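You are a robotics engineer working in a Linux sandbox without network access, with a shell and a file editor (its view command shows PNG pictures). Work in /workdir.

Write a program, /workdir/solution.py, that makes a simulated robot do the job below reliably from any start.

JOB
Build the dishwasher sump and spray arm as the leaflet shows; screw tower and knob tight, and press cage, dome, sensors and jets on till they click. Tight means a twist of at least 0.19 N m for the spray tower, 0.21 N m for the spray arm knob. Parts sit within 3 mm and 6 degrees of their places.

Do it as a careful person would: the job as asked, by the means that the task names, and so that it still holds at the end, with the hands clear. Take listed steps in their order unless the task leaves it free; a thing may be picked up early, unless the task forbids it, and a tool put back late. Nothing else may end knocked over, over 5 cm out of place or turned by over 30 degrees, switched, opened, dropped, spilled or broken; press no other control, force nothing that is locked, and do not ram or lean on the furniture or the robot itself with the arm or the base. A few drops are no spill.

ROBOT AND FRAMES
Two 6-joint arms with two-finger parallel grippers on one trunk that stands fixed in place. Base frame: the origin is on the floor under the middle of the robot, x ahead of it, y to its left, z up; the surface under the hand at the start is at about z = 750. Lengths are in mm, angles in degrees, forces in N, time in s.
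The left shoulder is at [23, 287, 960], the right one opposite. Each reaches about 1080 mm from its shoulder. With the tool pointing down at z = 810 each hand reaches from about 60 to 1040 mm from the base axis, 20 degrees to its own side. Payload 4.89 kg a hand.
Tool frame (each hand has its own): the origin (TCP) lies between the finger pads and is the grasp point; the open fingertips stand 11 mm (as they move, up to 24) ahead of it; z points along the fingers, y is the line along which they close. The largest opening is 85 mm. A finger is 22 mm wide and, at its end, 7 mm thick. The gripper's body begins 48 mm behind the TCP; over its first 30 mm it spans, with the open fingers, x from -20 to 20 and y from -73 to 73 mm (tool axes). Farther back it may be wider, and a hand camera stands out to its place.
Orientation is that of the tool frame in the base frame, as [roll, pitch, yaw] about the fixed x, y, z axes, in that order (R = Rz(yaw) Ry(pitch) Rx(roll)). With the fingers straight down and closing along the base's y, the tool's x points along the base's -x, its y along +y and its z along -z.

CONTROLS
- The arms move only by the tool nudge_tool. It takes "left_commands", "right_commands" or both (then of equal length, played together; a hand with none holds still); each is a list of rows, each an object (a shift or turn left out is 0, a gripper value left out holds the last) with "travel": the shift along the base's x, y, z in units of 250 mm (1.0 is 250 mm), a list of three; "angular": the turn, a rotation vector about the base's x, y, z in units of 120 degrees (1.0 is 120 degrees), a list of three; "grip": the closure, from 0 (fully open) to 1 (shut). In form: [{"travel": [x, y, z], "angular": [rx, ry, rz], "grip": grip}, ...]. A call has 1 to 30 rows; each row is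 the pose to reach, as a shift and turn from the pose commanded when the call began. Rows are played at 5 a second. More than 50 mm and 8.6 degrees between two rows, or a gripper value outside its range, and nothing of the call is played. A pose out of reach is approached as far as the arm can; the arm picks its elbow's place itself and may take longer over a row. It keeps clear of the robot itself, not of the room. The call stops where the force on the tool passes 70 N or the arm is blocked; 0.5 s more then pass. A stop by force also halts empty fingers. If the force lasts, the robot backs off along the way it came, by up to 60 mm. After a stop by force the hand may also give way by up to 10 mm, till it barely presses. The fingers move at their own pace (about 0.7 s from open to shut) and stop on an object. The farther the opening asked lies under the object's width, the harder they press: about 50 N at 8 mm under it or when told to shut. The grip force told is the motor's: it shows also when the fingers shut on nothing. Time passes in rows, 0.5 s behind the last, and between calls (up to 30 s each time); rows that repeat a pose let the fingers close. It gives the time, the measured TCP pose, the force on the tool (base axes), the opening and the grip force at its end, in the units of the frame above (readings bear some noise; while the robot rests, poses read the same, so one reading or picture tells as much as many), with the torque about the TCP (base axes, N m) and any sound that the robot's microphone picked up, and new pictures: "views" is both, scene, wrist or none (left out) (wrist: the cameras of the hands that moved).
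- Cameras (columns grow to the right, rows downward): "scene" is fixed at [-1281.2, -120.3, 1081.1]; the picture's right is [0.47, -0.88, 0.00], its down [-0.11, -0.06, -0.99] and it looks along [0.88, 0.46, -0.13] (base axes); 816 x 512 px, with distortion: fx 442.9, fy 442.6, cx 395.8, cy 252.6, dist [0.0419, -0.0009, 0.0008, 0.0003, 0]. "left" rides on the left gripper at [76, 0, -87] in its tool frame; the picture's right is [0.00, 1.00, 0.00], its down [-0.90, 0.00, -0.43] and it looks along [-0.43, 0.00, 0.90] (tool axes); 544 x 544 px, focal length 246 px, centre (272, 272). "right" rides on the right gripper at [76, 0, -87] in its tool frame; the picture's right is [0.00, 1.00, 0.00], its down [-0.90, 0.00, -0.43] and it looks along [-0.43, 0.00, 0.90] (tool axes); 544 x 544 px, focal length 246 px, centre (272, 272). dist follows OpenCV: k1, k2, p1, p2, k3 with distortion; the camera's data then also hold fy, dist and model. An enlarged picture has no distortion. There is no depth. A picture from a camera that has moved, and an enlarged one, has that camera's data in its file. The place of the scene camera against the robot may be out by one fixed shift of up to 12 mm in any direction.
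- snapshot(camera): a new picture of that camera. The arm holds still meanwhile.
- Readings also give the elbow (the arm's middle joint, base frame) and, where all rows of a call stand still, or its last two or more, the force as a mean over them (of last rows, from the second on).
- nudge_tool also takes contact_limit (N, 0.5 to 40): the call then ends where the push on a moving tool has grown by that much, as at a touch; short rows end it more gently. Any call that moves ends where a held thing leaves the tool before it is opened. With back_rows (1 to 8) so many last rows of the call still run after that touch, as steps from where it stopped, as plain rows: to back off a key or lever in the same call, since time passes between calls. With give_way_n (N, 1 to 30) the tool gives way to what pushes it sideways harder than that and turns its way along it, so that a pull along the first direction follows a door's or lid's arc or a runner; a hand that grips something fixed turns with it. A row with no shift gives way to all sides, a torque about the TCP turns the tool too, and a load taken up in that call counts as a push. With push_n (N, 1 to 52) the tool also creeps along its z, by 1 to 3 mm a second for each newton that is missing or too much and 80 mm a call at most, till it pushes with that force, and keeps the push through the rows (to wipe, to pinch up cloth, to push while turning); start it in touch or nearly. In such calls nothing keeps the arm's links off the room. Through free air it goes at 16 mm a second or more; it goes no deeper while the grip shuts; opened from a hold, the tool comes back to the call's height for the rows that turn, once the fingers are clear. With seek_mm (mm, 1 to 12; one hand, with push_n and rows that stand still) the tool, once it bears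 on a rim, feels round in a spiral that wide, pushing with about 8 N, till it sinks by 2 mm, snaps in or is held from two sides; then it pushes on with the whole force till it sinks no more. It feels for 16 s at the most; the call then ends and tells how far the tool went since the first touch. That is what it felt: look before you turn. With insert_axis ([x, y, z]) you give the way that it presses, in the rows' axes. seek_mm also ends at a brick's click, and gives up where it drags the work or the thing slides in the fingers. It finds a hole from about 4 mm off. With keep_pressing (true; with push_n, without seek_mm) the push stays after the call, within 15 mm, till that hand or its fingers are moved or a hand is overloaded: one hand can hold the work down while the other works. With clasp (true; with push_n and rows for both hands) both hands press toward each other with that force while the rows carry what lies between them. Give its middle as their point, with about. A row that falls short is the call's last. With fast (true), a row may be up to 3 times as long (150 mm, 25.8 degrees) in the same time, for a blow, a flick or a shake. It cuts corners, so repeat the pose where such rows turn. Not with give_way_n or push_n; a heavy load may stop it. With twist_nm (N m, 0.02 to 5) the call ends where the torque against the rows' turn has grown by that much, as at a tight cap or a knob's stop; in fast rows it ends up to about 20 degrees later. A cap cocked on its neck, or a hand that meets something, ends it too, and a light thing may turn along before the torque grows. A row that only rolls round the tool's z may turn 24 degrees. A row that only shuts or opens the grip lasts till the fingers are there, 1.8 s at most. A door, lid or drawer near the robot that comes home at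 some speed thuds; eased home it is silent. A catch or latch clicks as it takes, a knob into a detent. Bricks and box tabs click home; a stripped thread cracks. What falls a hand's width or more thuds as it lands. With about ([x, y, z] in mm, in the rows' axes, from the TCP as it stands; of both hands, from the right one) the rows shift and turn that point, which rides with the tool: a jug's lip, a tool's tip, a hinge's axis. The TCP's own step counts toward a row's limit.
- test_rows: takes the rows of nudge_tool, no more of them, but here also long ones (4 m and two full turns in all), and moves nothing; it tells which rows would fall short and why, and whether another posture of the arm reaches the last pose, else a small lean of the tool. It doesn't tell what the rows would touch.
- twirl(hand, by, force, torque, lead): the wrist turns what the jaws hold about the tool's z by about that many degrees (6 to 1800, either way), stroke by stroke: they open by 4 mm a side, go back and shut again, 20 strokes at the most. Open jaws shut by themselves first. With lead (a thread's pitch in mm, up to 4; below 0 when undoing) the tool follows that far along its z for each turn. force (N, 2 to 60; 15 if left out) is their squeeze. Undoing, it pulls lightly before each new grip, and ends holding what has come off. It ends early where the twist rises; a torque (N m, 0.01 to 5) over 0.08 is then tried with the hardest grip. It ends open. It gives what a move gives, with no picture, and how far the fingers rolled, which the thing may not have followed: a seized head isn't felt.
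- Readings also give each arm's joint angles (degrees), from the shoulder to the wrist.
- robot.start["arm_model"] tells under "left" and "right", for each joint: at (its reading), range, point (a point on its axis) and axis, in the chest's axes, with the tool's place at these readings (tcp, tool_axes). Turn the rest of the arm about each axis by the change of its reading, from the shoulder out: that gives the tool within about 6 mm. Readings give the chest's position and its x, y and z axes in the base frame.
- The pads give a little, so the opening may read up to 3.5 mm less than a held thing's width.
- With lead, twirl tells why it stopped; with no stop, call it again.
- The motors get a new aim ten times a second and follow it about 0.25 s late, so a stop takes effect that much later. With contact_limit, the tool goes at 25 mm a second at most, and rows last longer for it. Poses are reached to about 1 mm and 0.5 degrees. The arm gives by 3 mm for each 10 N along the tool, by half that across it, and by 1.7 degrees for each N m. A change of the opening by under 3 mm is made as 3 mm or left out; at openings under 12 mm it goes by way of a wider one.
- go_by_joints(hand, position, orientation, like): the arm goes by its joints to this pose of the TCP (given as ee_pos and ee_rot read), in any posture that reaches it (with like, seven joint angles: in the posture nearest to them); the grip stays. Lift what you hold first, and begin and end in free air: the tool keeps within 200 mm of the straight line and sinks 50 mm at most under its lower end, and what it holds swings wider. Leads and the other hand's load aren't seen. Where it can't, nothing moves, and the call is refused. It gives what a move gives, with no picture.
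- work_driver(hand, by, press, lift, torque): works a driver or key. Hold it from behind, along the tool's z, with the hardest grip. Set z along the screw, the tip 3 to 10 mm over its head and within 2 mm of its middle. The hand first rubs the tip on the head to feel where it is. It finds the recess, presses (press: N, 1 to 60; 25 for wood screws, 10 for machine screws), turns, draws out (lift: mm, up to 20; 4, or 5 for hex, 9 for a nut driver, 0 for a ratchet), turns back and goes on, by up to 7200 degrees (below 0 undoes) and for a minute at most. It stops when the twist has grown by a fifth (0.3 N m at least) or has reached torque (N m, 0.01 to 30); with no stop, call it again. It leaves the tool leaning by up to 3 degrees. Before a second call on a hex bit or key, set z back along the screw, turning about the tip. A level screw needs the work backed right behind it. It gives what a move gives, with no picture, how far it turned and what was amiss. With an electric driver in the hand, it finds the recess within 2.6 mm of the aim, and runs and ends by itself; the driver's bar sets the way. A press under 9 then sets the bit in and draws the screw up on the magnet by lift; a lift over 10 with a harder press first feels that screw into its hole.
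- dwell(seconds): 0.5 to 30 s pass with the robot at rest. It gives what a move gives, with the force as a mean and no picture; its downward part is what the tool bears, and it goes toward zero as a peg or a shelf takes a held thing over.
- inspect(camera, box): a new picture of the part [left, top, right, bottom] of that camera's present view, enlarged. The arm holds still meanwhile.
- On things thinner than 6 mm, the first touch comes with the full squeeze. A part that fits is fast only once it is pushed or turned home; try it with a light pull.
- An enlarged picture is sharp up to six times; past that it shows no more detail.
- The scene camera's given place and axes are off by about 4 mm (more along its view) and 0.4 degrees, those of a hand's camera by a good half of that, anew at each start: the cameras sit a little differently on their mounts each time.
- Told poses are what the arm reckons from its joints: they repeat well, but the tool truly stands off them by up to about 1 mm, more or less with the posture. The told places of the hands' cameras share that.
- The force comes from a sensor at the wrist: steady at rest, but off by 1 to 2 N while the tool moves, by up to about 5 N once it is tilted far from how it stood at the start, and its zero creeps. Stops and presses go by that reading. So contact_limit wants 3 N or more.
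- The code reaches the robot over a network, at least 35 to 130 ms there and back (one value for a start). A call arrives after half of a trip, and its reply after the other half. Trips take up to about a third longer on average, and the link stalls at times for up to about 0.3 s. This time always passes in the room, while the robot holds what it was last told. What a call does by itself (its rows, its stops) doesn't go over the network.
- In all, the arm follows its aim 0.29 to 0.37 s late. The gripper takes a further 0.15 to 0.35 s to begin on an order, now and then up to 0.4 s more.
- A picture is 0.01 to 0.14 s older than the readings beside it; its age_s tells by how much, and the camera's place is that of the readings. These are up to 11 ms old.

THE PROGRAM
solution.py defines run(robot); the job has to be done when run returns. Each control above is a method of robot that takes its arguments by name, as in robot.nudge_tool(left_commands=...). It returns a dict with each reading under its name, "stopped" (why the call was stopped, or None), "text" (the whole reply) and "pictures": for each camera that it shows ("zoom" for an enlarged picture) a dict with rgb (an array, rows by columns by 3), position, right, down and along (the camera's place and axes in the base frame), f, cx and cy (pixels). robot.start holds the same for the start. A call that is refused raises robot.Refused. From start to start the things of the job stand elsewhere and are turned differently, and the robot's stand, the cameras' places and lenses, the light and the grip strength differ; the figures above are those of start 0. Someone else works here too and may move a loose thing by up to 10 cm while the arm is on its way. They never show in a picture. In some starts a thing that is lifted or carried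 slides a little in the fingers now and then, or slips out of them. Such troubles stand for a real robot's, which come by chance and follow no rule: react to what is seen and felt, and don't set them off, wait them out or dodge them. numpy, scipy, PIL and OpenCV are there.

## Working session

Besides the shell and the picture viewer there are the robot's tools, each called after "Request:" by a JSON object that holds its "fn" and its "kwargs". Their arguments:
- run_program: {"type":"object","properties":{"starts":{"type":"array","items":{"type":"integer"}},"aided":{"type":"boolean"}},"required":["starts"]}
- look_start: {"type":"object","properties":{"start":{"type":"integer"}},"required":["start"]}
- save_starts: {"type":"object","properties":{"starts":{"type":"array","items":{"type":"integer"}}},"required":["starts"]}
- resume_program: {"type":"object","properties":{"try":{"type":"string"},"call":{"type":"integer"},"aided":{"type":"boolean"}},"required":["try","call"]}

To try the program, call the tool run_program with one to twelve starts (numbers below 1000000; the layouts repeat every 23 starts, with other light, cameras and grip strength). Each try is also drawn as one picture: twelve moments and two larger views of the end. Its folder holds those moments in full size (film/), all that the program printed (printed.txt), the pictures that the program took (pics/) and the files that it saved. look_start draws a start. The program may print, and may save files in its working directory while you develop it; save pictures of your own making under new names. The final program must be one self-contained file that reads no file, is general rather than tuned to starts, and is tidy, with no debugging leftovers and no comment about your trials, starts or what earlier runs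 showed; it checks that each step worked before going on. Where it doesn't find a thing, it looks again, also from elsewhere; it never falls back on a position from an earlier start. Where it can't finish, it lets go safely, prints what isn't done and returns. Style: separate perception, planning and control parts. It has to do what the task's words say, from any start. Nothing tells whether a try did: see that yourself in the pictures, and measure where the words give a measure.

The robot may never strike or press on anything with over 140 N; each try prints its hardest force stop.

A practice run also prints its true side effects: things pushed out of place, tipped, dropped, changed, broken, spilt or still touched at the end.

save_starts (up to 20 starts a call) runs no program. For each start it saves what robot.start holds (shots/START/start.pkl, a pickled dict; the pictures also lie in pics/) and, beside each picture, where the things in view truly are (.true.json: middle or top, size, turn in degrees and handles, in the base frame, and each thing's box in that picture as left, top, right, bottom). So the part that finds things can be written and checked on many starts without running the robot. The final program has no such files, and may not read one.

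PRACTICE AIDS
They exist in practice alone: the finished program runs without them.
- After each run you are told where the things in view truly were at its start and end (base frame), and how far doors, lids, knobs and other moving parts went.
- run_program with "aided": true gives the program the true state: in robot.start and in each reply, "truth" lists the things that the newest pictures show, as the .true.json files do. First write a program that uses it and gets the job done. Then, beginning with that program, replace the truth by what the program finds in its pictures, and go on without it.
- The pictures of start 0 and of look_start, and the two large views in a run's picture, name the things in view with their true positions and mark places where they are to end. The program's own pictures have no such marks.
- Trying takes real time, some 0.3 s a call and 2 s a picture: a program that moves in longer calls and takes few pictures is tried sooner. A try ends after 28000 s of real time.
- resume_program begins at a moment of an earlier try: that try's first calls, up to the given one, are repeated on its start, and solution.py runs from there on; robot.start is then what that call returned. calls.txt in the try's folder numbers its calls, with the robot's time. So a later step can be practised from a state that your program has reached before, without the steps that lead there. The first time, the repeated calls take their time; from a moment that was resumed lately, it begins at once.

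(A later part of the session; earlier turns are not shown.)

```bash
cd /workdir; cat src/f_control.py
```

```text
from e_planning import *  # DEV
# ======================================================================================
# Control
# ======================================================================================


class Setback(Exception):
    """A step has gone wrong; it may work after a new look."""


class Hand:
    """One arm with its gripper and camera."""

    def __init__(self, robot, side):
        self.robot, self.side, self.clicks = robot, side, 0
        self.read(robot.start)
        self.aim = self.pose
        chest = shift(robot.start["chest position"])
        chest[:3, :3] = np.array(robot.start["chest axes"]).T
        self.linkage = Linkage(robot.start["arm_model"][side], chest)
        self.camera = Camera(robot.start["pictures"][side], self.pose)

    def read(self, reply):
        self.pose = shift(reply[self.side + "_ee_pos"])
        self.pose[:3, :3] = Rotation.from_euler("xyz", reply[self.side + "_ee_rot"], degrees=True).as_matrix()
        self.opening = reply[self.side + "_grip_width"]
        self.force = np.array(reply.get(self.side + "_mean force", reply[self.side + "_wrist_force"]))
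        self.torque = np.array(reply[self.side + "_torque"])
        self.clicks += sum(row.count("snap") + row.count("click")
                           for row in reply["text"].splitlines() if row.startswith("heard"))

    def commands(self, poses, opening=None):
        rows = [{"travel": ((origin(pose) - origin(self.aim)) / 250).tolist(),
                 "angular": (rotation_vector(pose @ inverse(self.aim)) / 120).tolist()} for pose in poses]
        if opening is not None:
            for row in rows:
                row["grip"] = float(np.clip(1 - opening / FULL_OPENING, 0, 1))
        return {self.side + "_commands": rows}

    def play(self, poses, opening=None, **options):
        """Goes through poses; tells whether it got to the last one without a stop."""
        for first in range(0, len(poses), 20):
            batch = poses[first:first + 20]
            reply = self.robot.nudge_tool(**self.commands(batch, opening), **options)
            self.read(reply)
            self.aim = self.pose if reply["stopped"] else batch[-1]
            if reply["stopped"]:
                return False
        return True

    def move(self, *targets, step=40, rest=1, **options):
        """Goes to poses in straight lines, and rests at each for some rows."""
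        return self.play([pose for start, end in zip([self.aim, *targets], targets)
                          for pose in self.linkage.between(start, end, step, 8) + [end] * rest], **options)

    def lower(self, height, step=2, limit=4, up=Z):
        """Goes down in a straight line to a measured height, unless it touches something first."""
        goal = shift(up / up[2] * (height - self.pose[2, 3])) @ self.aim
        return self.move(goal, step=step, rest=0, contact_limit=limit)

    def lift(self, distance):
        """Goes straight up, slowly, into free air."""
        goal = shift(Z * distance) @ self.aim
        if not self.move(goal, step=10, rest=2) and np.linalg.norm(self.force) < 25:
            self.move(goal, step=10, rest=2)
        self.aim = self.pose

    def settle(self, target, point):
        """Trims the aim till a point of the tool is measured, seen from above, where a nearby pose has it."""
        self.move(shift(carry(target, point) - carry(self.pose, point)) @ turn(
            rotation_vector(target @ inverse(self.pose)), carry(self.aim, point)) @ self.aim, step=10)
        for _ in range(4):
            miss = (carry(target, point) - carry(self.pose, point)) * (1, 1, 0)
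            if np.linalg.norm(miss) < 0.3:
                break
            self.play([shift(0.8 * miss) @ self.aim] * 2)

    def set_opening(self, opening):
        self.play([self.aim], opening)

    def look(self, point, radius):
        """An enlarged view of a ball around a point."""
        size, local = self.camera.size, carry(inverse(self.pose @ self.camera.mount), point)
        stretch = np.linalg.norm(local) / local[2] ** 2
        half = int(np.clip(self.camera.focal * radius * stretch, size / 12, size / 2))
        middle = np.clip(size / 2 + self.camera.focal * local[:2] / local[2], half, size - half).astype(int)
        box = [*(middle - half).tolist(), *(middle + half).tolist()]
        picture = self.robot.inspect(camera=self.side, box=box)["pictures"]["zoom"]
        return View(picture, self.camera, self.pose, self.opening)


class Worker:
    """What one hand can do in the scene: look, take, seat, press and screw."""

    def __init__(self, hand, scene):
        self.hand, self.scene = hand, scene
        self.planner = Planner(scene, hand.linkage, hand.camera)
        self.part = self.grip = self.seen = self.source = None

    def check_load(self):
        """Notes where the held part is, or that it has left its place in the fingers."""
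        part, opening = self.part, self.hand.opening
        if not part:
            return
        part.body.pose = self.hand.pose @ self.grip.pose
        if opening < 2:
            self.part = None
            part.lose()
            raise Setback("it slipped out of the fingers")
        if opening < self.grip.width - 4:
            self.grip.width = opening
            self.put_back()
            raise Setback("it shifted in the fingers")

    def travel(self, target, opening=None):
        hand = self.hand
        step = origin(target) - origin(hand.aim)
        if np.linalg.norm(step[:2]) < 6 and np.linalg.norm(rotation_vector(target @ inverse(hand.aim))) < 6:
            way = [target]
        else:
            way = self.planner.route(hand.aim, target, max(hand.opening, opening or 0), self.part and self.part.body)
        if opening is not None and abs(opening - hand.opening) > 1:
            if len(way) > 1:
                hand.move(way.pop(0), rest=0)
            hand.set_opening(opening)
        arrived = hand.move(*way, target, step=30 if self.part else 40)
        hand.aim = hand.pose
        self.check_load()
        if not arrived or np.linalg.norm(origin(target) - origin(hand.pose)) > 6:
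            self.planner.failed.append(target)
            raise Setback("the arm did not get to its goal")

    def observe(self, point, height, radius, slant=0, yaw=None, body=None):
        tool = self.planner.viewpoint(point, height, radius, self.hand.opening, slant, yaw, body)
        if tool is None:
            raise Setback("there is no room to look at it")
        self.travel(tool)
        return self.hand.look(point, radius)

    def park(self):
        self.travel(tool_pose(PARKING[self.hand.side], 0))

    def calibrate(self):
        """Looks at the housing from four sides to learn how the camera sits; tells how well that fits."""
        centre, views = origin(self.scene.housing.pose) + Z * 50, []
        for height, yaw, slant, lean in ((200, 125, 0, -10), (190, 35, 35, 15), (200, -55, 0, -10), (300, 0, -10, 0)):
            tool = self.planner.sighting(centre, height, self.scene.forward + yaw, slant, lean)
            self.travel(self.planner.eased(tool, centre))
            views.append(self.hand.look(centre, 115))
        return calibrate(self.scene.housing, views)

    def locate(self, part):
        """Looks at a loose part from above, and from the side too unless it plainly stands upright."""
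        shape, centre = part.kind.shape, part.body.middle
        view = self.observe(centre, max(200, 1.4 * shape.radius), max(110, shape.radius + 20), body=part.body)
        self.scene.update(view, centre, 110, part)
        if not part.body:
            raise Setback("it is not where it was")
        if part.astray or tilt(part.body.pose) > 1 or match(part.body, view, self.scene.bodies(part.body)) < 0.45:
            centre, radius = part.body.middle, max(35, 1.5 * shape.reach)
            views = [self.observe(centre, 140 + shape.reach, radius, body=part.body)]
            yaw = self.planner.linkage.split(self.hand.pose)[1]
            views.append(self.observe(centre, 120 + shape.reach, radius, 35, yaw + 45, part.body))
            if not self.scene.examine(part, views, centre, 25):
                self.scene.doubt(part)
                raise Setback("a closer look does not show it")

    def home_in(self, part, tool):
        """Looks at a part that is about to be taken, and gives the tool pose that suits where it is now."""
        before = Body(part.kind.shape, part.body.pose)
        view = self.hand.look(part.body.middle, np.clip(1.3 * before.shape.reach, 40, 120))
        score = follow(part.kind, part.body, view, self.scene.bodies(part.body))
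        note("home in", score, part.body.middle - before.middle, heading(part.body.pose @ inverse(before.pose)))  # DEV
        if score < 0.2 or np.linalg.norm(part.body.middle - before.middle) > 3.5:
            part.body.pose = before.pose
            self.scene.doubt(part)
            raise Setback("it has moved")
        return part.body.pose @ inverse(before.pose) @ tool

    def pick(self, part, to_seat):
        """Takes a loose part and lifts it."""
        hand, plan = self.hand, self.planner.taking(part, to_seat)
        part.attempts += 1
        if (not plan or part.attempts % 3 == 0) and self.shove(part):
            raise Setback("it had to be pushed clear")
        if not plan:
            raise Setback("there is no room for the fingers")
        tool, grip = plan
        tips, up = Z * fingertip(grip.width), part.body.pose[:3, 2] if part.kind.shape.wide else Z
        clearance = ((part.body.points - carry(tool, tips)) @ up).max() + 18
        self.travel(shift(up * clearance) @ tool, grip.opening)
        tool = self.home_in(part, tool)
        hand.settle(shift(up * clearance) @ tool, tips)
        if not hand.lower(tool[2, 3], 4, 5, up) and hand.pose[2, 3] > tool[2, 3] + 1.5:
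            self.planner.failed.append(tool)
            raise Setback("the fingers met something on the way down")
        tool = self.home_in(part, tool)
        if np.linalg.norm((carry(tool, tips) - carry(hand.pose, tips))[:2]) > 1:
            hand.settle(tool, tips)
        hand.set_opening(0)
        note("gripped", hand.opening, grip.width, hand.force)  # DEV
        if not -3.5 < hand.opening - grip.width < 2:
            hand.set_opening(grip.opening)
            self.planner.failed.append(tool)
            self.scene.doubt(part)
            raise Setback("the fingers did not close on it as they should")
        grip.pose = shift(carry(inverse(hand.pose) @ tool, tips) * (1, 0, 1) - tips) @ grip.pose
        self.part, self.grip, self.seen, self.source = part, grip, grip.pose, hand.pose
        part.state, part.astray, part.attempts = "held", False, 0
        self.check_load()
        self.check_grip(self.look_at_load(), 1.5)
        hand.lift(clearance)
        self.check_load()

    def shove(self, part):
        """Pushes a small part that cannot be taken where it is toward more room; tells whether there was a way."""
        hand, plan = self.hand, None if part.kind.shape.wide else self.planner.shoving(part)
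        if plan:
            tool, way = plan
            self.planner.failed.append(tool)
            self.travel(shift(Z * 40) @ tool, 0)
            hand.settle(shift(Z * 40) @ tool, Z * fingertip(0))
            if hand.lower(tool[2, 3], 4, 5):
                hand.move(shift(way) @ hand.aim, step=4, contact_limit=4)
                part.body.pose = shift(0.9 * (origin(hand.pose) - origin(tool)) * (1, 1, 0)) @ part.body.pose
                part.astray = True
                hand.move(shift(-3 * unit(way)) @ hand.aim)
            hand.lift(40)
        return bool(plan)

    def look_at_load(self):
        return self.hand.look(self.part.body.middle, np.clip(1.3 * self.part.kind.shape.reach, 55, 120))

    def check_grip(self, view, tolerance=0.8):
        """Sees whether the held part has slid between the pads; tells whether it has."""
        kind = self.part.kind
        score, pose = fit_in_hand(kind, view, self.seen)
        slide = seen_apart(kind.shape, view, view.tool @ pose, view.tool @ self.seen)
        note("in hand", score, slide, origin(pose) - origin(self.grip.pose), rotation_vector(pose @ inverse(self.grip.pose)))  # DEV
        slid = score > 0.25 and slide > tolerance
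        if slid:
            self.grip.pose = pose @ inverse(self.seen) @ self.grip.pose
        if slid or score > 0.25 and self.seen is self.grip.pose:
            self.seen = pose
        spin = heading(inverse(self.grip.pose) @ pose)
        if kind.period and score > 0.25 and abs(spin) > 2:
            self.grip.pose, self.seen = self.grip.pose @ turn(Z * spin), pose
        self.check_load()
        return slid

    def release(self):
        """Lets go of the held part and rises clear of it."""
        part, self.part = self.part, None
        self.hand.set_opening(self.grip.opening)
        self.hand.lift(part.body.points[:, 2].max() + 30 - carry(self.hand.pose, Z * fingertip(self.grip.width))[2])

    def put_back(self):
        """Lowers the held part where it came from, till it touches, and lets go."""
        part = self.part
        self.travel(shift(Z * 60) @ self.source)
        self.hand.lower(self.source[2, 3] - 1, 4, 5)
        part.body.pose = self.hand.pose @ self.grip.pose
        self.release()
        part.lose()

    def put_down(self):
        """Puts the held part down on a free spot of a tray, or else back."""
        part, hand = self.part, self.hand
        for _ in range(5):
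            points = self.scene.obstacles(part.body)
            _, tool, rise = self.planner.set_down(part, self.grip, self.planner.free_spots(part, points), points)
            if tool is None:
                break
            self.travel(shift(Z * 65) @ tool)
            if self.check_grip(self.look_at_load(), 1.5):
                continue
            hand.lower(tool[2, 3] + rise + 6, 5, 5)
            hand.lower(min(hand.pose[2, 3] - 1, tool[2, 3] + (rise or -1.5)))
            self.check_load()
            if hand.pose[2, 3] < tool[2, 3] + rise + 5:
                self.release()
                if tilt(part.body.pose) < part.kind.shape.tipping or part.kind.shape is BALL:
                    self.scene.stand(part.body)
                part.state = "loose"
                return
            self.planner.failed.append(tool)
            hand.lift(40)
        self.put_back()
        raise Setback("there is no room to put it down")

    def find_housing(self):
        """Looks for the housing, and for the spray arm on it, from high above."""
        scene = self.scene
        for yaw in (0, 60, -60):
            view = self.observe(origin(scene.housing.pose) + Z * 60, 310, 240, 5, scene.forward + yaw)
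            if scene.follow_housing(view, True) and (scene.arm.mount is None or scene.follow_arm(view, True)):
                return
        raise Setback("the housing does not show")

    def follow_base(self, part, view):
        """Fits what a part goes on to a view; tells whether it shows there."""
        return (self.scene.follow_arm if part in self.scene.jets else self.scene.follow_housing)(view)

    def seating(self, part):
        """The tool's pose with the held part at its place, and how high over that the hand has to let go."""
        _, tool, rise = self.planner.seat(part, self.grip, self.scene.obstacles(part.body), part.kind.rest + 5)
        if tool is None:
            self.put_down()
            raise Setback("it has to be taken anew")
        return tool, rise

    def approach(self, part):
        """Brings the held part close over its place, with a look from higher up and one from there."""
        scene, hand = self.scene, self.hand
        tops = [other.body.points[:, 2].max() + 15 for other in scene.parts if other.mount is not None]
        clearance = max([scene.table + TRAVEL_HEIGHT + 8, *tops]) - scene.home(part)[2, 3]
        self.travel(shift(Z * clearance) @ self.seating(part)[0])
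        sure = not self.follow_base(part, hand.look(scene.base(part).middle, scene.base(part).shape.radius + 10))
        if sure:
            self.find_housing()
        for _ in range(4):
            hover = shift(Z * (part.kind.entry + 4)) @ self.seating(part)[0]
            self.travel(hover)
            view = self.look_at_load()
            self.check_grip(view)
            if not self.follow_base(part, view) and not sure:
                self.find_housing()
                sure = True
                continue
            tool, rise = self.seating(part)
            goal, foot = shift(Z * (part.kind.entry + 4)) @ tool, origin(self.grip.pose)
            if np.linalg.norm(carry(goal, foot) - carry(hover, foot)) < 3 \
                    and np.linalg.norm(rotation_vector(goal @ inverse(hover))) < 3:
                hand.settle(goal, foot)
                self.check_load()
                return tool, rise
        raise Setback("it does not stay in line with its place")

    def insert(self, kind, home, rest):
        """Lowers the held part toward a height over its home, feeling for its guide if need be; gives the height."""
        hand = self.hand
        bottom = home + rest - (12 if kind.fit == "jet" else 0 if rest > kind.rest else 3 if kind.rest else 1.2)
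        highest = home + max(rest + 2.5, (kind.entry - 4) * (kind.fit == "push"))
        hand.lower(bottom)
        note("inserted", hand.pose[2, 3] - home, rest, hand.force)  # DEV
        self.check_load()
        if hand.pose[2, 3] > home + rest + 2.5:
            hand.lower(home + rest - 1, 1, 10)
            note("pushed", hand.pose[2, 3] - home, hand.force)  # DEV
            self.check_load()
        if hand.pose[2, 3] > highest:
            hand.play([hand.aim] * 2, push_n=10, seek_mm=3, insert_axis=[0, 0, -1])
            note("sought", hand.pose[2, 3] - home, hand.force)  # DEV
            hand.move(shift(Z * 0.3 * max(0, hand.force[2])) @ hand.aim)
            hand.aim = hand.pose
            hand.lower(min(bottom, hand.pose[2, 3] - 1))
            self.check_load()
        if hand.pose[2, 3] > highest:
            hand.lift(kind.entry + 15)
            self.check_load()
            raise Setback("it does not go into its place")
        return hand.pose[2, 3] - home

    def seat(self, part):
        """Puts the held part into its place and lets go."""
        kind = part.kind
        tool, rise = self.approach(part)
        height = self.insert(kind, tool[2, 3], max(kind.rest, rise))
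        self.scene.set_seated(part, height if kind.fit == "push" else kind.rest)
        if kind.fit == "screw":
            self.stroke(part)
        self.release()

    def check_seat(self, part):
        """Looks whether a part sits in its place; if not, it counts as loose again."""
        scene, pose = self.scene, None
        radius = np.clip(part.kind.shape.reach + 25, 60, 230)
        for slant, yaw in ((0, 0), (10, -40), (30, 50)):
            if yaw or part.kind.period or np.linalg.norm(origin(self.hand.pose) - part.body.middle) > 150:
                view = self.observe(part.body.middle, 150 + radius / 2, radius, slant, scene.forward + yaw)
            else:
                view = self.hand.look(part.body.middle, radius)
            if scene.follow_arm(view, bool(yaw)) if part is scene.arm else self.follow_base(part, view):
                pose = scene.seen_on_seat(part, view)
            elif part is not scene.arm:
                self.find_housing()
            if pose is not None:
                break
        if pose is None:
            part.lose()
            raise Setback("it does not show in its place")
        offset = inverse(scene.home(part)) @ pose
        askew = abs(wrap(heading(offset), part.kind.period)) if part.kind.period and part is not scene.arm else 0
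        if np.linalg.norm(offset[:2, 3]) > 2.5 or askew > 4.5:
            part.state, part.mount, part.body.pose = "loose", None, pose
            raise Setback("it sits askew")

    def press(self, part):
        """Presses a seated part home with the fingertips, harder and harder, till it clicks or is down."""
        hand = self.hand
        tool, opening = self.planner.pressing(part)
        if tool is None:
            raise Setback("there is no room to press it")
        rest = max(0, part.mount[2, 3] - part.place[2])
        self.travel(shift(Z * (rest + 10)) @ tool, opening)
        hand.lower(tool[2, 3] - 4)
        for force in (25, 40, 52):
            hand.play([hand.aim] * 7, push_n=force)
            height = hand.pose[2, 3] - tool[2, 3]
            note("pressed", force, height, hand.force, hand.clicks)  # DEV
            home = hand.clicks > 0 if part.kind.fit == "click" else height < (0.5 if force < 40 else 1.5)
            if home or not -5 < height < rest + 5:
                break
        hand.lift(45)
        if not home or abs(height) > 3:
            raise Setback("it has not gone home")

    def stroke(self, part):
        """Screws the held part on, down its thread, as far as the wrist goes; tells whether it has met its seat."""
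        hand, start = self.hand, self.hand.aim
        linkage, twist = hand.linkage, hand.torque[2]
        yaw = linkage.split(hand.pose)[1]
        span = yaw - linkage.bearing(origin(start)) + STROKE
        poses = [shift(-Z * (1 + part.kind.pitch * angle / 360)) @ turn(-Z * angle, origin(start)) @ start
                 for angle in np.linspace(0, span, math.ceil(span / 8) + 1)[1:]]
        free = all(hand.play(poses[first:first + 20], twist_nm=0.12) and hand.torque[2] - twist < 0.13
                   for first in range(0, len(poses), 20))
        part.turned += yaw - linkage.split(hand.pose)[1]
        note("stroke", part.turned, free, hand.torque[2] - twist, hand.force, hand.pose[2, 3] - start[2, 3])  # DEV
        return not free

    def take_on_axis(self, tool, width, opening):
        """Closes the fingers to an opening on a part that turns on the tower; gives the twist that the free hand read."""
        hand = self.hand
        if np.linalg.norm(origin(tool) - origin(hand.pose)) > 10:
            self.travel(shift(Z * 65) @ tool, width + 12)
        else:
            hand.move(shift(origin(hand.aim) - origin(tool)) @ tool)
        hand.settle(shift(Z * (hand.pose[2, 3] - tool[2, 3])) @ tool, np.zeros(3))
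        down = hand.lower(tool[2, 3], 4, 6) or hand.pose[2, 3] < tool[2, 3] + 2
        zero = hand.torque[2]
        if down:
            hand.set_opening(opening)
        if not down or abs(hand.opening - width) > 3:
            hand.set_opening(width + 12)
            hand.lift(65)
            raise Setback("the fingers do not get hold of it")
        return zero

    def run_down(self, part):
        """Screws a seated part on with a light grip, stroke by stroke, till it meets its seat."""
        kind, width, stops = part.kind, part.kind.holds[0].width, 0
        for _ in range(10):
            self.take_on_axis(self.planner.screw_grip(part, STROKE), width, width - 2)
            met = self.stroke(part)
            self.hand.set_opening(width + 12)
            stops += met
            if met and part.turned > kind.thread - 250 or stops > 3:
                break
        self.hand.lift(65)
        if not met or part.turned < kind.thread - 400:
            raise Setback("it does not run down its thread")

    def tighten(self, part):
        """Turns a part on in small steps, bearing down on the housing, till the twist is well over its mark."""
        hand, width, mark = self.hand, part.kind.holds[0].width, part.kind.twist
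        zero = self.take_on_axis(self.planner.screw_grip(part, 60), width, 0)
        hand.move(shift(-Z * 4) @ hand.aim)
        twists = []
        while len(twists) < 60:
            hand.play([turn(-Z * 2, origin(hand.aim)) @ hand.aim] * 2)
            twists.append(hand.torque[2] - zero)
            firm = sum(twist > 1.35 * mark for twist in twists)
            if twists[-1] > 0.42 or firm > 12 or len(twists) > 20 and max(twists) < 0.1:
                break
        note("tighten", np.array(twists) * 100, hand.force, hand.look(origin(hand.pose), 120) and "")  # DEV
        hand.move(shift(Z * 4) @ hand.aim)
        hand.set_opening(width + 12)
        hand.lift(65)
        if max(twists) < 1.35 * mark:
            raise Setback("it does not get tight")


class Pair:
    """What takes both hands, one at each blade of the spray arm."""

    def __init__(self, workers):
        self.workers, self.scene = workers, workers[0].scene
        self.hands = [worker.hand for worker in workers]

    def play(self, paths, opening=None):
        """Takes both hands through as many poses each; tells whether that went without a stop."""
        for first in range(0, len(paths[0]), 30):
            batches, commands = [path[first:first + 30] for path in paths], {}
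            for hand, batch in zip(self.hands, batches):
                commands.update(hand.commands(batch, opening))
            reply = self.hands[0].robot.nudge_tool(**commands)
            for hand, batch in zip(self.hands, batches):
                hand.read(reply)
                hand.aim = hand.pose if reply["stopped"] else batch[-1]
            if reply["stopped"]:
                return False
        return True

    def lower(self, distances, step=2):
        count = math.ceil(max(map(abs, distances)) / step) or 1
        return self.play([[shift(-Z * distance * min(1, row / count)) @ hand.aim for row in range(1, count + 3)]
                          for hand, distance in zip(self.hands, distances)])

    def set_opening(self, opening):
        self.play([[hand.aim] for hand in self.hands], opening)

    def lift(self):
        self.lower((-55, -55), 5)
        for hand in self.hands:
            hand.aim = hand.pose

    def loads(self, axis):
        """The torque on both hands about a vertical axis, and the mean of the upward forces on them."""
        twist = sum(np.cross(origin(hand.pose) - axis, hand.force)[2] / 1000 + hand.torque[2] for hand in self.hands)
        return np.array([twist, np.mean([hand.force[2] for hand in self.hands])])

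    def drive(self, axis, angle, zero):
        """Turns both hands about an axis; the harder that goes, the more they bear down to keep the housing still."""
        count, wanted, depth = math.ceil(abs(angle) / 8), 2, 0
        for left in np.linspace(angle, 0, count, endpoint=False):
            twist, push = self.loads(axis) - zero
            wanted = max(wanted, min(25 * (twist - 0.3), 40), 25 * (-36 < left < 0))
            note("drive", twist, push, wanted, depth)  # DEV
            sink = np.clip(0.4 * (wanted - push), -depth, 22 - depth)
            depth += sink
            if not self.play([[shift(-Z * sink) @ turn(Z * share * angle / count, axis) @ hand.aim
                               for share in (0, 0.5, 1)] for hand in self.hands]):
                break
        note("turned", angle, self.loads(axis) - zero, self.loads(axis)[0] - zero[0])  # DEV
        self.lower((-depth, -depth))

    def turn_arm(self, angle):
        """Turns the spray arm by its blades."""
        scene, width = self.scene, BLADE_HOLD.width
        axis = origin(scene.home(scene.arm))
        tools = [worker.planner.blade_grip(worker.hand.side, angle) for worker in self.workers]
        for worker, tool in zip(self.workers, tools):
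            worker.travel(shift(Z * 45) @ tool, width + 16)
            worker.hand.settle(shift(Z * 45) @ tool, np.zeros(3))
        held = all(hand.lower(tool[2, 3], 4, 6) or hand.pose[2, 3] < tool[2, 3] + 2
                   for hand, tool in zip(self.hands, tools))
        zero = self.loads(axis)
        if held:
            self.set_opening(0)
            held = all(abs(hand.opening - width) < 4 for hand in self.hands)
        if held:
            self.drive(axis, angle, zero)
            scene.arm.mount = scene.arm.mount @ turn(Z * angle)
            scene.restack()
        self.set_opening(width + 16)
        self.lift()
        if not held:
            raise Setback("the hands do not get hold of the blades")

    def press(self, jets):
        """Presses two jets that face each other at once, so that neither the spray arm nor the housing tips."""
        self.scene.arm.mount, heights = level(self.scene.arm.mount), []
        self.scene.restack()
        for worker in self.workers:
            jet = max(jets, key=lambda jet: -SIDES[worker.hand.side] * jet.body.middle[1])
            tool, opening = worker.planner.pressing(jet)
            if tool is None:
                raise Setback("there is no room to press them")
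            worker.travel(shift(Z * 20) @ tool, opening)
            worker.hand.clicks = 0
            heights.append(worker.hand.pose[2, 3] - tool[2, 3])
        zero = np.array([hand.force[2] for hand in self.hands])
        self.lower(heights)
        for _ in range(12):
            push, clicks = np.array([hand.force[2] for hand in self.hands]) - zero, self.hands[0].clicks
            note("jets", push, clicks, [hand.pose[2, 3] for hand in self.hands])  # DEV
            if clicks >= 2 or push.min() > 50 or not self.lower(np.clip(0.3 * (53 - push), 0, 2.5)):
                break
        self.lift()
        if self.hands[0].clicks < 2 and push.min() < 48:
            raise Setback("they have not clicked")
```

```bash
cd /workdir; sed -n 58,190p src/e_planning.py; cat src/d_scene.py
```

```text
        swivel = self.bearing(origin(tool)) - self.bearing(origin(self.tool))
        joints[0] += swivel * self.axes[0][2]
        joints[5] += (self.split(tool)[1] - self.split(self.tool)[1] - swivel) * self.axes[5][2]
        for _ in range(40):
            pose, points, axes = self.forward(joints)
            miss = np.hstack([origin(tool) - origin(pose), 4 * rotation_vector(tool @ inverse(pose))])
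            if np.linalg.norm(miss) < 1:
                within = (joints > self.range[:, 0] + 12) & (joints < self.range[:, 1] - 12)
                return points if within.all() and 20 < abs(joints[4]) < 160 else None
            slopes = np.hstack([np.radians(np.cross(axes, origin(pose) - points)), 4 * axes]).T
            step = np.linalg.solve(slopes.T @ slopes + 0.05 * np.eye(6), slopes.T @ miss)
            joints += step / max(1, np.abs(step).max() / 15)
            joints[2] = max(joints[2], 5)
        return None


def swept_boxes(width, opening, margin):
    """The room that the hand takes as it shuts from an opening to a width, with a margin on its outer sides."""
    shut, wide = hand_boxes(width + 0.8), hand_boxes(opening)
    boxes = np.stack([np.minimum(shut, wide)[..., 0], np.maximum(shut, wide)[..., 1]], axis=-1)
    growth = np.tile([[-margin, margin], [-margin, margin], [0, 1.2]], (len(boxes), 1, 1))
    growth[0:6:2, 1, 1] = growth[1:6:2, 1, 0] = 0
    growth[6:] = (-4, 4)
    return boxes + growth


def rise_over(tool, boxes, points):
    """How far boxes that are lowered from above stop over a tool pose, as they meet the first of some points."""
    up = np.where(abs(tool[2, :3]) < 1e-6, 1e-6, tool[2, :3])
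    steps = (carry(inverse(tool), points) / up).T[..., None]
    near, far = np.sort(boxes / up[:, None], axis=-1).T
    enter, leave = (steps - far[:, None]).max(axis=0), (steps - near[:, None]).min(axis=0)
    return leave[enter < leave].max(initial=-math.inf)


def weakness(tool, width, ends):
    """The cost of a grip that has too little of the line between two points well on its pads."""
    x, _, z = carry(inverse(tool), line(*ends, 0.5)[0]).T
    inset = np.minimum(11 - abs(x), 18.5 - abs(z - fingertip(width) + 18.5))
    length = np.linalg.norm(ends[1] - ends[0])
    held = np.clip(inset / 3, 0, 1).mean() * length
    return 30 * max(0, 1 - held / min(length - 1.5, 11)) ** 2 if held > 2 else math.inf


def resting_leans(shape, pose):
    """The leans of the hand at which a part, held at a pose in the tool frame, can be put down; each with a cost."""
    if abs(pose[1, 2]) > 0.5:
        return [(24 + 4 * math.hypot(pose[0, 2], pose[2, 2]), 0)]
    stand = math.degrees(math.atan2(-pose[0, 2], -pose[2, 2]))
    leans = [(0, stand), (3, stand - math.copysign(shape.tipping / 2, stand)),
             (20, wrap(stand + 90)), (20, wrap(stand - 90)), (45, wrap(stand + 180))]
    return [(cost, lean) for cost, lean in leans if -75 <= lean <= 55]


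@dataclass
class Grip:
    """How a part sits in the hand."""
    pose: np.ndarray            # of the part, in the tool frame
    width: float
    opening: float              # to come and to go with
    direct: bool                # whether it can be seated like this; if not, it is put down to be taken anew

    def raised(self, tool, rise):
        """The tool's pose and the grip, when the part is taken higher up."""
        higher = shift(Z * rise) @ tool
        return higher, replace(self, pose=inverse(higher) @ tool @ self.pose)


class Planner:
    """Finds poses and ways for one arm that keep it clear of all that is in the scene."""

    def __init__(self, scene, linkage, camera):
        self.scene, self.linkage, self.camera = scene, linkage, camera
        self.failed = []

    def rise(self, tool, boxes, points):
        """How much higher than a pose the hand has to stay to be clear of the floor and of some points."""
        corners = carry(tool, corners_of(boxes)).reshape(-1, 3)
        (left, front, low), (right, back, _) = corners.min(axis=0), corners.max(axis=0)
        x, y, z = points.T
        near = points[(z > low) & (x > left) & (x < right) & (y > front) & (y < back)]
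        return max(0, rise_over(tool, boxes, near), (self.scene.floor(corners) - corners[:, 2]).max())

    def wall_gap(self, tool, opening, joints=None):
        wall = inverse(self.scene.wall)
        gap = carry(wall @ tool, corners_of(hand_boxes(opening)))[..., 0].min() - 5
        return gap if joints is None else min(gap, (carry(wall, joints[3:])[:, 0] - LINK_RADII).min())

    def is_free(self, tool, opening):
        """Whether the arm reaches a pose with its links clear of wall, bench, leaflet and trunk."""
        joints = self.linkage.reach(tool) if self.wall_gap(tool, opening) > 0 else None
        if joints is None or self.wall_gap(tool, opening, joints) < 0:
            return False
        links = joints[3:]
        room = np.min([links[:, 2] - self.scene.table - 50, -carry(inverse(self.scene.leaflet.pose), links)[:, 1],
                       np.hypot(*links[:, :2].T) - TRUNK_RADIUS], axis=0)
        return bool((room > LINK_RADII).all())

    def awkwardness(self, tool, yaw):
        """What it costs to be turned away from a yaw, to lean, and to come near a pose that has failed."""
        lean, own = self.linkage.split(tool)
        tried = sum(np.linalg.norm(origin(tool) - origin(pose)) < 15
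                    and np.linalg.norm(rotation_vector(tool @ inverse(pose))) < 20 for pose in self.failed)
        return abs(wrap(own - yaw)) / 150 + np.linalg.norm(lean) / 15 + 3 * tried ** 2

    def route(self, start, end, opening, load=None):
        """Corners of a way: up, across at a safe height and clear of the wall, and down. The load is a held body."""
        boxes = hand_boxes(opening)
        if load:
            points = carry(inverse(start), load.points)
            boxes = np.vstack([boxes, [np.column_stack([points.min(axis=0), points.max(axis=0)])]])
        boxes += (-8, 8)
        height = min(start[2, 3], end[2, 3])
        corners = [shift(Z * (height - pose[2, 3])) @ pose for pose in (start, end)]
        lack = -min(self.wall_gap(pose, opening, self.linkage.reach(pose))
                    for pose in self.linkage.between(*corners, 60, 15))
        if lack > 3:
            corners[1:1] = [shift(self.scene.wall[:3, 0] * (lack + 5)) @ pose for pose in corners]
        poses = [pose for pair in zip(corners, corners[1:]) for pose in self.linkage.between(*pair, 15, 8)]
        points = self.scene.obstacles(load)
        lowest = min(carry(pose, corners_of(boxes))[..., 2].min() for pose in poses)
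        rise = max(self.scene.table + TRAVEL_HEIGHT - lowest, *(self.rise(pose, boxes, points) for pose in poses))
        floors = [start[2, 3], *[height] * (len(corners) - 2), end[2, 3]]
        return [shift(Z * max(rise, floor - height)) @ pose for pose, floor in zip(corners, floors)] + [end]

    def cheapest(self, tools, yaw, boxes, points, opening, most, limit=math.inf, handicap=lambda tool: 0):
        """Of some tool poses the free one that costs least, if under a limit: its cost, the pose, and its rise."""
        best = (limit, None, 0)
        for cost, tool in sorted(((self.awkwardness(tool, yaw), tool) for tool in tools), key=lambda pair: pair[0]):
            if cost >= best[0]:
                break
            rise = self.rise(tool, boxes, points)
            cost += 4 * rise / most + handicap(tool)
from c_perception import *  # DEV
@dataclass(eq=False)
class Part:
    """One part to be fitted."""
    kind: Kind
    place: tuple
    state: str = "loose"        # then "held", "seated" and "done"
    body: Body = None           # None while it is not known where the part is
    mount: np.ndarray = None    # its pose on the housing, or on the spray arm, once it is seated
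    last_seen: np.ndarray = None
    astray: bool = False        # whether it has been lost or doubted since it was last taken
    attempts: int = 0           # to take it, since then
    turned: float = 0           # how far it has been screwed on

    @property
    def upright(self):
        return tilt(self.body.pose) < 12 or self.kind.shape is BALL

    def lose(self):
        if self.body and (self.last_seen is None or not self.astray):
            self.last_seen = self.body.middle
        self.state, self.body, self.mount, self.astray, self.turned = "loose", None, None, True, 0


class Scene:
    """All that is known of the bench and of the things on it."""

    def __init__(self, housing):
        self.housing, self.frame = housing, housing.pose.copy()
        self.table, self.forward = self.frame[2, 3], heading(self.frame) + 90
        self.wall = self.frame @ shift(-BENCH_WIDTH, 0, 0)
        self.back = BENCH_BACK
        self.trays, self.holders, self.doubts = {}, [], []
        self.parts = [Part(kind, (side * kind.place[0], *kind.place[1:])) for kind in KINDS.values()
                      for side in ((1, -1) if kind.fit == "jet" else (1,))]
        self.arm, self.knob = (part for part in self.parts if part.kind.shape in (SPRAY_ARM, KNOB))
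        self.jets = [part for part in self.parts if part.kind.fit == "jet"]

    @property
    def leaflet(self):
        return Body(LEAFLET, self.frame @ shift(Y * self.back) @ turn(-X * LEAFLET_LEAN))

    def bodies(self, *without):
        known = [self.housing, *self.trays.values(), *self.holders, *(part.body for part in self.parts if part.body)]
        return [body for body in known if body not in without]

    def floor(self, points):
        """Height of the table, tray or deck under some points."""
        heights = np.full(points.shape[:-1], self.table)
        for tray in self.trays.values():
            heights[(abs(carry(inverse(tray.pose), points)[..., :2]) < TRAY_SIZE / 2).all(axis=-1)] += TRAY_FLOOR
        on_deck = np.linalg.norm((points - origin(self.housing.pose))[..., :2], axis=-1) < HOUSING.radius
        return np.where(on_deck, self.table + DECK_HEIGHT, heights)

    def obstacles(self, *without):
        """The topmost points of all that stands over the floor."""
        points = np.vstack([body.points[body.shape.normals @ body.pose[2, :3] > -0.3]
                            for body in (self.leaflet, *self.bodies(*without))])
        points = points[points[:, 2] > self.floor(points) + 0.5]
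        points = points[np.argsort(-points[:, 2])]
        return points[np.unique(points[:, :2] // 2 @ (1, 10000), return_index=True)[1]]

    def inset(self, points):
        """How far some points lie inside the borders of the bench."""
        x, y, _ = carry(inverse(self.frame), points).T
        return np.min([carry(inverse(self.wall), points)[..., 0], BENCH_WIDTH - x, y - BENCH_FRONT,
                       30 - carry(inverse(self.leaflet.pose), points)[..., 1]], axis=0)

    def places(self, centre, reach, step):
        """Points of the floor round a centre that lie on the bench."""
        points = centre + grid(reach, step)
        points[:, 2] = self.floor(points)
        return points[self.inset(points) > 0]

    def hidden(self, body, eye):
        """The share of a body that other things hide from an eye."""
        points = thinned(20, body.points)[0]
        near = [other for other in self.bodies(body)
                if np.linalg.norm(other.middle - body.middle) < other.shape.reach + 100]
        return np.any([np.zeros(len(points)), *(other.hides(points, eye) for other in near)], axis=0).mean()

    def side_of(self, point):
        return "left" if carry(inverse(self.frame), point)[0] < -40 else "right"

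    def base(self, part):
        return self.arm.body if part in self.jets else self.housing

    def home(self, part):
        return self.base(part).pose @ shift(part.place) @ turn(Z * part.kind.lead)

    def overhang(self, part):
        """Points of the spray arm as it will stand over the bench when it is a part's turn."""
        pose = self.home(self.arm) @ turn(-Z * self.arm.kind.lead * (part in self.jets))
        return carry(pose, thinned(600, SPRAY_ARM.points)[0])

    def add_tray(self, side, view):
        """Finds a tray with its holder ring, and beside the left one the wall."""
        tray = find_tray(view, carry(self.frame, X * SIDES[side] * TRAY_OFFSET), heading(self.frame))
        if tray:
            shape, place = HOLDERS[side]
            holder = Body(shape, tray.pose @ shift(*place, TRAY_FLOOR))
            align(holder, [view], (3, 3, 0, 0, 0, 0), (4, 3, 2, 1.5))
            self.trays[side] = tray
            self.holders.append(holder)
            edge = find_table_edge(view, self.frame) if side == "left" else None
            if edge is not None:
                self.wall = edge @ shift(-WALL_GAP, 0, 0)
        return bool(tray)

    def discover(self, sights, parts, upright):
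        """Seeks those of some parts that are missing, upright or else fallen; a sight is a view, a centre, a reach."""
        missing = [part for part in parts if not part.body]
        found = []
        for kind, (view, centre, reach) in itertools.product(dict.fromkeys(part.kind for part in missing), sights):
            places = self.places(centre, reach, 4.3 if kind.shape.wide else 2.5)
            if len(places) and (upright or not kind.shape.wide):
                tilts = (0,) if upright else kind.shape.fallen
                found += [(*find, kind, view) for find in spot(kind, view, places, tilts, self.bodies(), 5)]
        least = 0.39 if upright else 0.16
        sites = []
        for score, body, kind, view in sorted(found, key=lambda find: -find[0]):
            if score > least and self.is_new(body, view):
                site = next((site for site in sites if overlap(body, site["first"], view)), None)
                if site is None:
                    sites.append(site := {"first": body})
                site.setdefault(kind, (score - least, body))
        merits = np.array([[site.get(part.kind, (0,))[0] for site in sites] for part in missing], ndmin=2)
        for row, column in zip(*linear_sum_assignment(merits, maximize=True)):
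            if merits[row, column] > 0:
                missing[row].body = sites[column][missing[row].kind][1]
                note("found", missing[row].kind.name, merits[row, column] + least, missing[row].body.middle, tilt(missing[row].body.pose))  # DEV
        if self.arm in missing and self.arm.body:
            self.back = max(self.back, carry(inverse(self.frame), self.arm.body.middle)[1] + LEAFLET_GAP)

    def is_ruled_out(self, body):
        return sum(shape is body.shape and np.linalg.norm(body.middle - place) < 8 for shape, place in self.doubts) > 1

    def doubt(self, part):
        """Notes that a close look did not show a part; the second time, it is sought elsewhere."""
        self.doubts.append((part.kind.shape, part.body.middle))
        part.astray = True
        if self.is_ruled_out(part.body):
            part.lose()

    def is_new(self, body, view):
        """Whether a find is not ruled out, and not explained by what is known already."""
        if self.is_ruled_out(body) or any(overlap(body, part.body, view) for part in self.parts if part.body):
            return False
        return body.shape.colour not in PLAIN_COLOURS or stands_out(body, view, self.bodies())

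    def update(self, view, centre, reach, wanted):
        """Checks the loose parts in a view, and seeks a wanted one and all that are no longer where they were."""
        loose = [part for part in self.parts if part.state == "loose"]
        sought = [wanted]
        for part in loose:
            if not part.body or np.linalg.norm((part.body.middle - centre)[:2]) > reach:
                continue
            others = self.bodies(part.body)
            if view.shows(thinned(100, part.body.points)[0], others).mean() > 0.6 \
                    and follow(part.kind, part.body, view, others) < (0.12 if tilt(part.body.pose) > 1 else 0.3):
                note("gone", part.kind.name)  # DEV
                if part.astray:
                    self.doubts.append((part.kind.shape, part.body.middle))
                part.lose()
                sought.append(part)
        self.discover([(view, centre, reach)], loose, upright=True)
        self.discover([(view, centre, reach)], dict.fromkeys(sought), upright=False)

    def examine(self, part, views, centre, reach):
        """Finds out from two views how a part stands or lies near a place; tells whether they show it."""
        kind, shape, others = part.kind, part.kind.shape, self.bodies(part.body)
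        twins = [body for body in others if body.shape.colour == shape.colour and not body.shape.wide]
        guesses = spot_anyhow(shape, views, np.array([*centre[:2], self.table]), reach, twins, 6 + reach // 6)
        guesses += [Body(shape, part.body.pose)] if part.body else []
        fits = [(pin_down(kind, body, views, others), body) for body in guesses]
        for _, body in sorted(fits, key=lambda fit: -fit[0]):
            if not shape.wide:
                flipped = Body(shape, body.pose @ turn(X * 180, shape.middle))
                body = max(body, flipped, key=lambda guess: pin_down(kind, guess, views, others))
            foot = origin(level(body.pose))
            if tilt(body.pose) < 6 and abs(foot[2] - self.floor(foot)) < 2:
                self.stand(body)
                align(body, views, (2, 2, 0, 0, 0, kind.spin), (1.5, 1, 0.7, 0.5), others)
            score = min(presence(body, view, others) for view in views)
            note("examined", score, body.middle, tilt(body.pose), reach, [round(fit[0]) for fit in fits])  # DEV
            if score < (0.42 if shape.wide else 0.33):
                return False
            if not self.is_ruled_out(body) and all(room_at(body.middle, twin.middle[None]) > 8 for twin in twins):
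                part.body = body
                return True
        return False

    def stand(self, body):
        """Sets a body upright on the floor under it."""
        foot = origin(level(body.pose))
        body.pose = shift(Z * (self.floor(foot) - foot[2])) @ level(body.pose)

    def has_fallen_home(self, part):
        """Whether a loose part that needs no heading has come to rest on its own seat."""
        kind, offset = part.kind, inverse(self.home(part)) @ part.body.pose
        miss = carry(offset, kind.shape.middle) - kind.shape.middle - Z * kind.rest
        if part is self.arm:
            return np.linalg.norm(miss) < 7 and tilt(offset) < 20
        return not kind.period and np.linalg.norm(miss) < 2.5 and (tilt(offset) < 5 or kind.shape is BALL)

    def set_seated(self, part, height):
        """Notes that a part sits at a height over its place."""
        spin = heading(inverse(self.base(part).pose) @ part.body.pose)
        part.state, part.mount = "seated", shift(part.place) @ shift(Z * height) @ turn(Z * spin)
        self.restack()

    def restack(self):
        for part in self.parts:
            if part.mount is not None:
                part.body.pose = self.base(part).pose @ part.mount

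    def housing_guesses(self, pose, view, anywhere):
        """Poses to begin a fit of the housing with: the last known one, one found afresh, and turned ones."""
        yield pose
        found = find_housing(view, self.table)[1] if anywhere else None
        if found:
            yield shift(found.pose[:2, 3], self.table) @ turn(Z * heading(found.pose))
        yield from (pose @ turn(Z * angle) for angle in (-9, 9, -18, 18))

    def follow_housing(self, view, anywhere=False):
        """Fits the housing, with what sits on it, to a view; tells whether it shows there."""
        housing, before, fits = self.housing, self.housing.pose, []
        riders = [part.body for part in self.parts if part.mount is not None and part not in (self.arm, *self.jets)]
        for housing.pose in self.housing_guesses(before, view, anywhere):
            self.restack()
            align(housing, [view], (2, 2, 0, 0, 0, 1.5), (3, 2, 1.5, 1, 0.7, 0.5), self.bodies(), riders=riders)
            self.restack()
            scores = [match(body, view, self.bodies()) for body in (housing, *riders)]
            fits.append((sum(scores) / max(1, np.count_nonzero(scores)) - 0.1 * bool(fits), housing.pose))
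            if fits[-1][0] > 0.47:
                break
        score, pose = max(fits, key=lambda fit: fit[0])
        note("housing", score, origin(pose) - origin(before), heading(pose), [fit[0] for fit in fits[1:]])  # DEV
        housing.pose = pose if score >= 0.3 else before
        self.restack()
        return score >= 0.3

    def follow_arm(self, view, anywhere=False):
        """Fits the spray arm, which spins and rocks on its tower, to a view; tells whether it shows there."""
        body = self.arm.body
        before = body.pose
        riders = [jet.body for jet in self.jets if jet.mount is not None]
        others = self.bodies(body, *riders)
        if anywhere:
            body.pose = shift(origin(self.home(self.arm))) @ turn(Z * heading(before))
            orient(body, [view], 180, others)
        self.arm.mount = inverse(self.housing.pose) @ level(body.pose)
        self.restack()
        align(body, [view], (0.5, 0.5, 0.2, 0, 1.5, 1.5), (4, 3, 2, 1.5, 1, 0.7, 0.5), others,
              axes=body.pose[:3, :3], riders=riders)
        score = match(body, view, self.bodies())
        note("arm", score, rotation_vector(inverse(self.housing.pose) @ body.pose), carry(inverse(self.home(self.arm)), origin(body.pose)))  # DEV
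        self.arm.mount = inverse(self.housing.pose) @ (body.pose if score >= 0.3 else before)
        self.restack()
        return score >= 0.3

    def seen_on_seat(self, part, view):
        """The pose in which a view shows a seated part; None if it does not show there."""
        body, others = Body(part.kind.shape, part.body.pose), self.bodies(part.body)
        if part.kind.period and not body.shape.wide:
            orient(body, [view], part.kind.period, others)
        score = follow(part.kind, body, view, others, 1.5)
        note("seated", score, origin(inverse(part.body.pose) @ body.pose), heading(inverse(part.body.pose) @ body.pose))  # DEV
        return body.pose if score > 0.2 else None
```

```bash
cd /workdir; export OMP_NUM_THREADS=1 OPENBLAS_NUM_THREADS=1; grep -n -A60 "== blue jet call 804" runs/039_start182/notes.txt | cut -c1-200 | head -90; timeout 200 python3 show.py 039_start182 157:168
```

```text
366:== blue jet call 804 t 1512.4 cpu 155
367-  [807 p158] grip blue jet 10.09 (29 45.49 30.00 [ 9.9 -0.  27.9])
368-  [810 p159] home in 0.78 [-0.4  0.2  0. ] -0.00
369-  [817 p160] home in 0.71 [0.3 0.4 0. ] -0.00
370-  [818 p160] gripped 16.70 17 [-0.4 -0.4 -2.3]
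371-  [819 p161] in hand 0.39 2.44 [-4.9 -0.   7. ] [-0.  25.5 -0. ]
372-  [823 p162] arm 0.61 [  -0.    -0.  -178.5] [-0.3  0.3 -0. ]
373-  [825 p163] in hand 0.35 4.01 [-1.8 -0.   9.7] [ 0.  -6.7 -0. ]
374-  [825 p163] arm 0.47 [  -0.    -0.  -178.2] [-0.3  0.4  0. ]
375-  [827 p164] in hand 0.45 2.17 [ 2.7  0.1 -0.3] [-0.  16.3 -0. ]
376-  [827 p164] arm 0.59 [   1.7    0.  -178. ] [-0.3  0.3 -0. ]
377-  [830 p165] in hand 0.34 0.30 [ 0.2 -0.2 -0. ] [ 0.  -1.6 -0. ]
378-  [830 p165] arm 0.66 [   0.1    0.  -178.3] [-0.4  0.4 -0.3]
379-  [832 p165] inserted 0.47 1 [-2.6  1.3  0.3]
380-  [835 p166] arm 0.64 [   0.     0.  -178.3] [-0.3  0.4 -0.2]
381-  [835 p166] seated -0.00 [-0.3 -0.4  0. ] 0.00
382-  [837 p167] arm 0.50 [   0.9    0.  -178.3] [ 0.3  0.1 -0.2]
383-  [837 p167] seated 0.04 [ 1.  -0.8 -0. ] 0.00
384-  [840 p168] arm 0.40 [   1.5    0.  -178.7] [ 0.3 -0.7 -0.2]
385-  [840 p168] seated 0.01 [ 0.1  0.1 -0. ] 0.00
386-blue jet: it does not show in its place; looking again
387-  [845 p169] found blue jet 0.58 [554.7 -91.4 792.6] 0.00
388-  [849 p171] examined 0.74 [553.3 -87.4 793.5] 141.45 110 (3011 2959 3071 2947 3047 2971 2964 3028 3023 3039 3011 2970 3000 2968 3065 2870 3019 2951 2893 2956 2977 2984 3041 3002 307)
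389-  [858 p174] examined 0.70 [553.  -87.4 794.4] 139.51 25 (2908 2932 2882 2821 2860 2995 2976 2787 2914 2851 2730)
390-  [858 p174] grip blue jet inf None
391-  [858 p174] grip blue jet inf None
392-blue jet: there is no room for the fingers; looking again
393-  [868 p177] examined 0.71 [553.  -87.5 794.7] 139.61 25 (3152 3283 3177 3243 3028 3194 3135 3156 3203 3246 3186)
394-  [868 p177] grip blue jet inf None
395-  [868 p177] grip blue jet inf None
396-blue jet: there is no room for the fingers; looking again
397-  [878 p180] examined 0.70 [553.3 -87.6 794.4] 139.53 25 (3023 3006 3012 2909 3043 3033 3007 2969 2955 3026 3035)
398-  [878 p180] grip blue jet inf None
399-  [878 p180] grip blue jet inf None
400-blue jet: there is no room for the fingers; looking again
401-  [888 p183] examined 0.66 [553.1 -87.3 794.9] 139.62 25 (2698 2756 2664 2718 2626 2640 2702 2753 2695 2591 2776)
402-  [888 p183] grip blue jet inf None
403-  [888 p183] grip blue jet inf None
404-blue jet: there is no room for the fingers; looking again
405-  [898 p186] examined 0.70 [553.  -87.5 794.7] 139.74 25 (2956 2902 2973 2947 2962 2978 2939 2892 2819 2918 2993)
406-  [898 p186] grip blue jet inf None
407-  [898 p186] grip blue jet inf None
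408-blue jet: there is no room for the fingers; looking again
409-  [908 p189] examined 0.70 [553.  -87.5 794.3] 139.94 25 (2842 2906 2889 2735 2646 2716 2805 2878 2786 2825 2852)
410-  [908 p189] grip blue jet inf None
411-  [908 p189] grip blue jet inf None
412-blue jet: there is no room for the fingers; looking again
413-  [918 p192] examined 0.71 [553.  -87.5 794.9] 139.67 25 (3239 3213 3146 3022 3174 3116 3029 3054 3024 3061 3127)
414-  [918 p192] grip blue jet inf None
415-  [918 p192] grip blue jet inf None
416-blue jet: there is no room for the fingers; looking again
417-  [928 p195] examined 0.70 [553.  -87.6 794.9] 139.60 25 (2842 2995 3090 3023 2938 3009 2982 2983 2929 3039 3058)
418-  [928 p195] grip blue jet inf None
419-  [928 p195] grip blue jet inf None
420-blue jet: there is no room for the fingers; looking again
421-  [938 p198] examined 0.70 [553.  -87.7 794.5] 139.86 25 (2810 2831 2954 2871 3020 2947 2950 2985 2993 2893 3039)
422-  [938 p198] grip blue jet inf None
423-  [938 p198] grip blue jet inf None
424-blue jet: there is no room for the fingers; looking again
425-  [948 p201] examined 0.70 [552.9 -87.4 794.5] 139.67 25 (3067 3016 3018 3079 3108 3056 3087 3127 3058 3103 3077)
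426-  [948 p201] grip blue jet inf None
```

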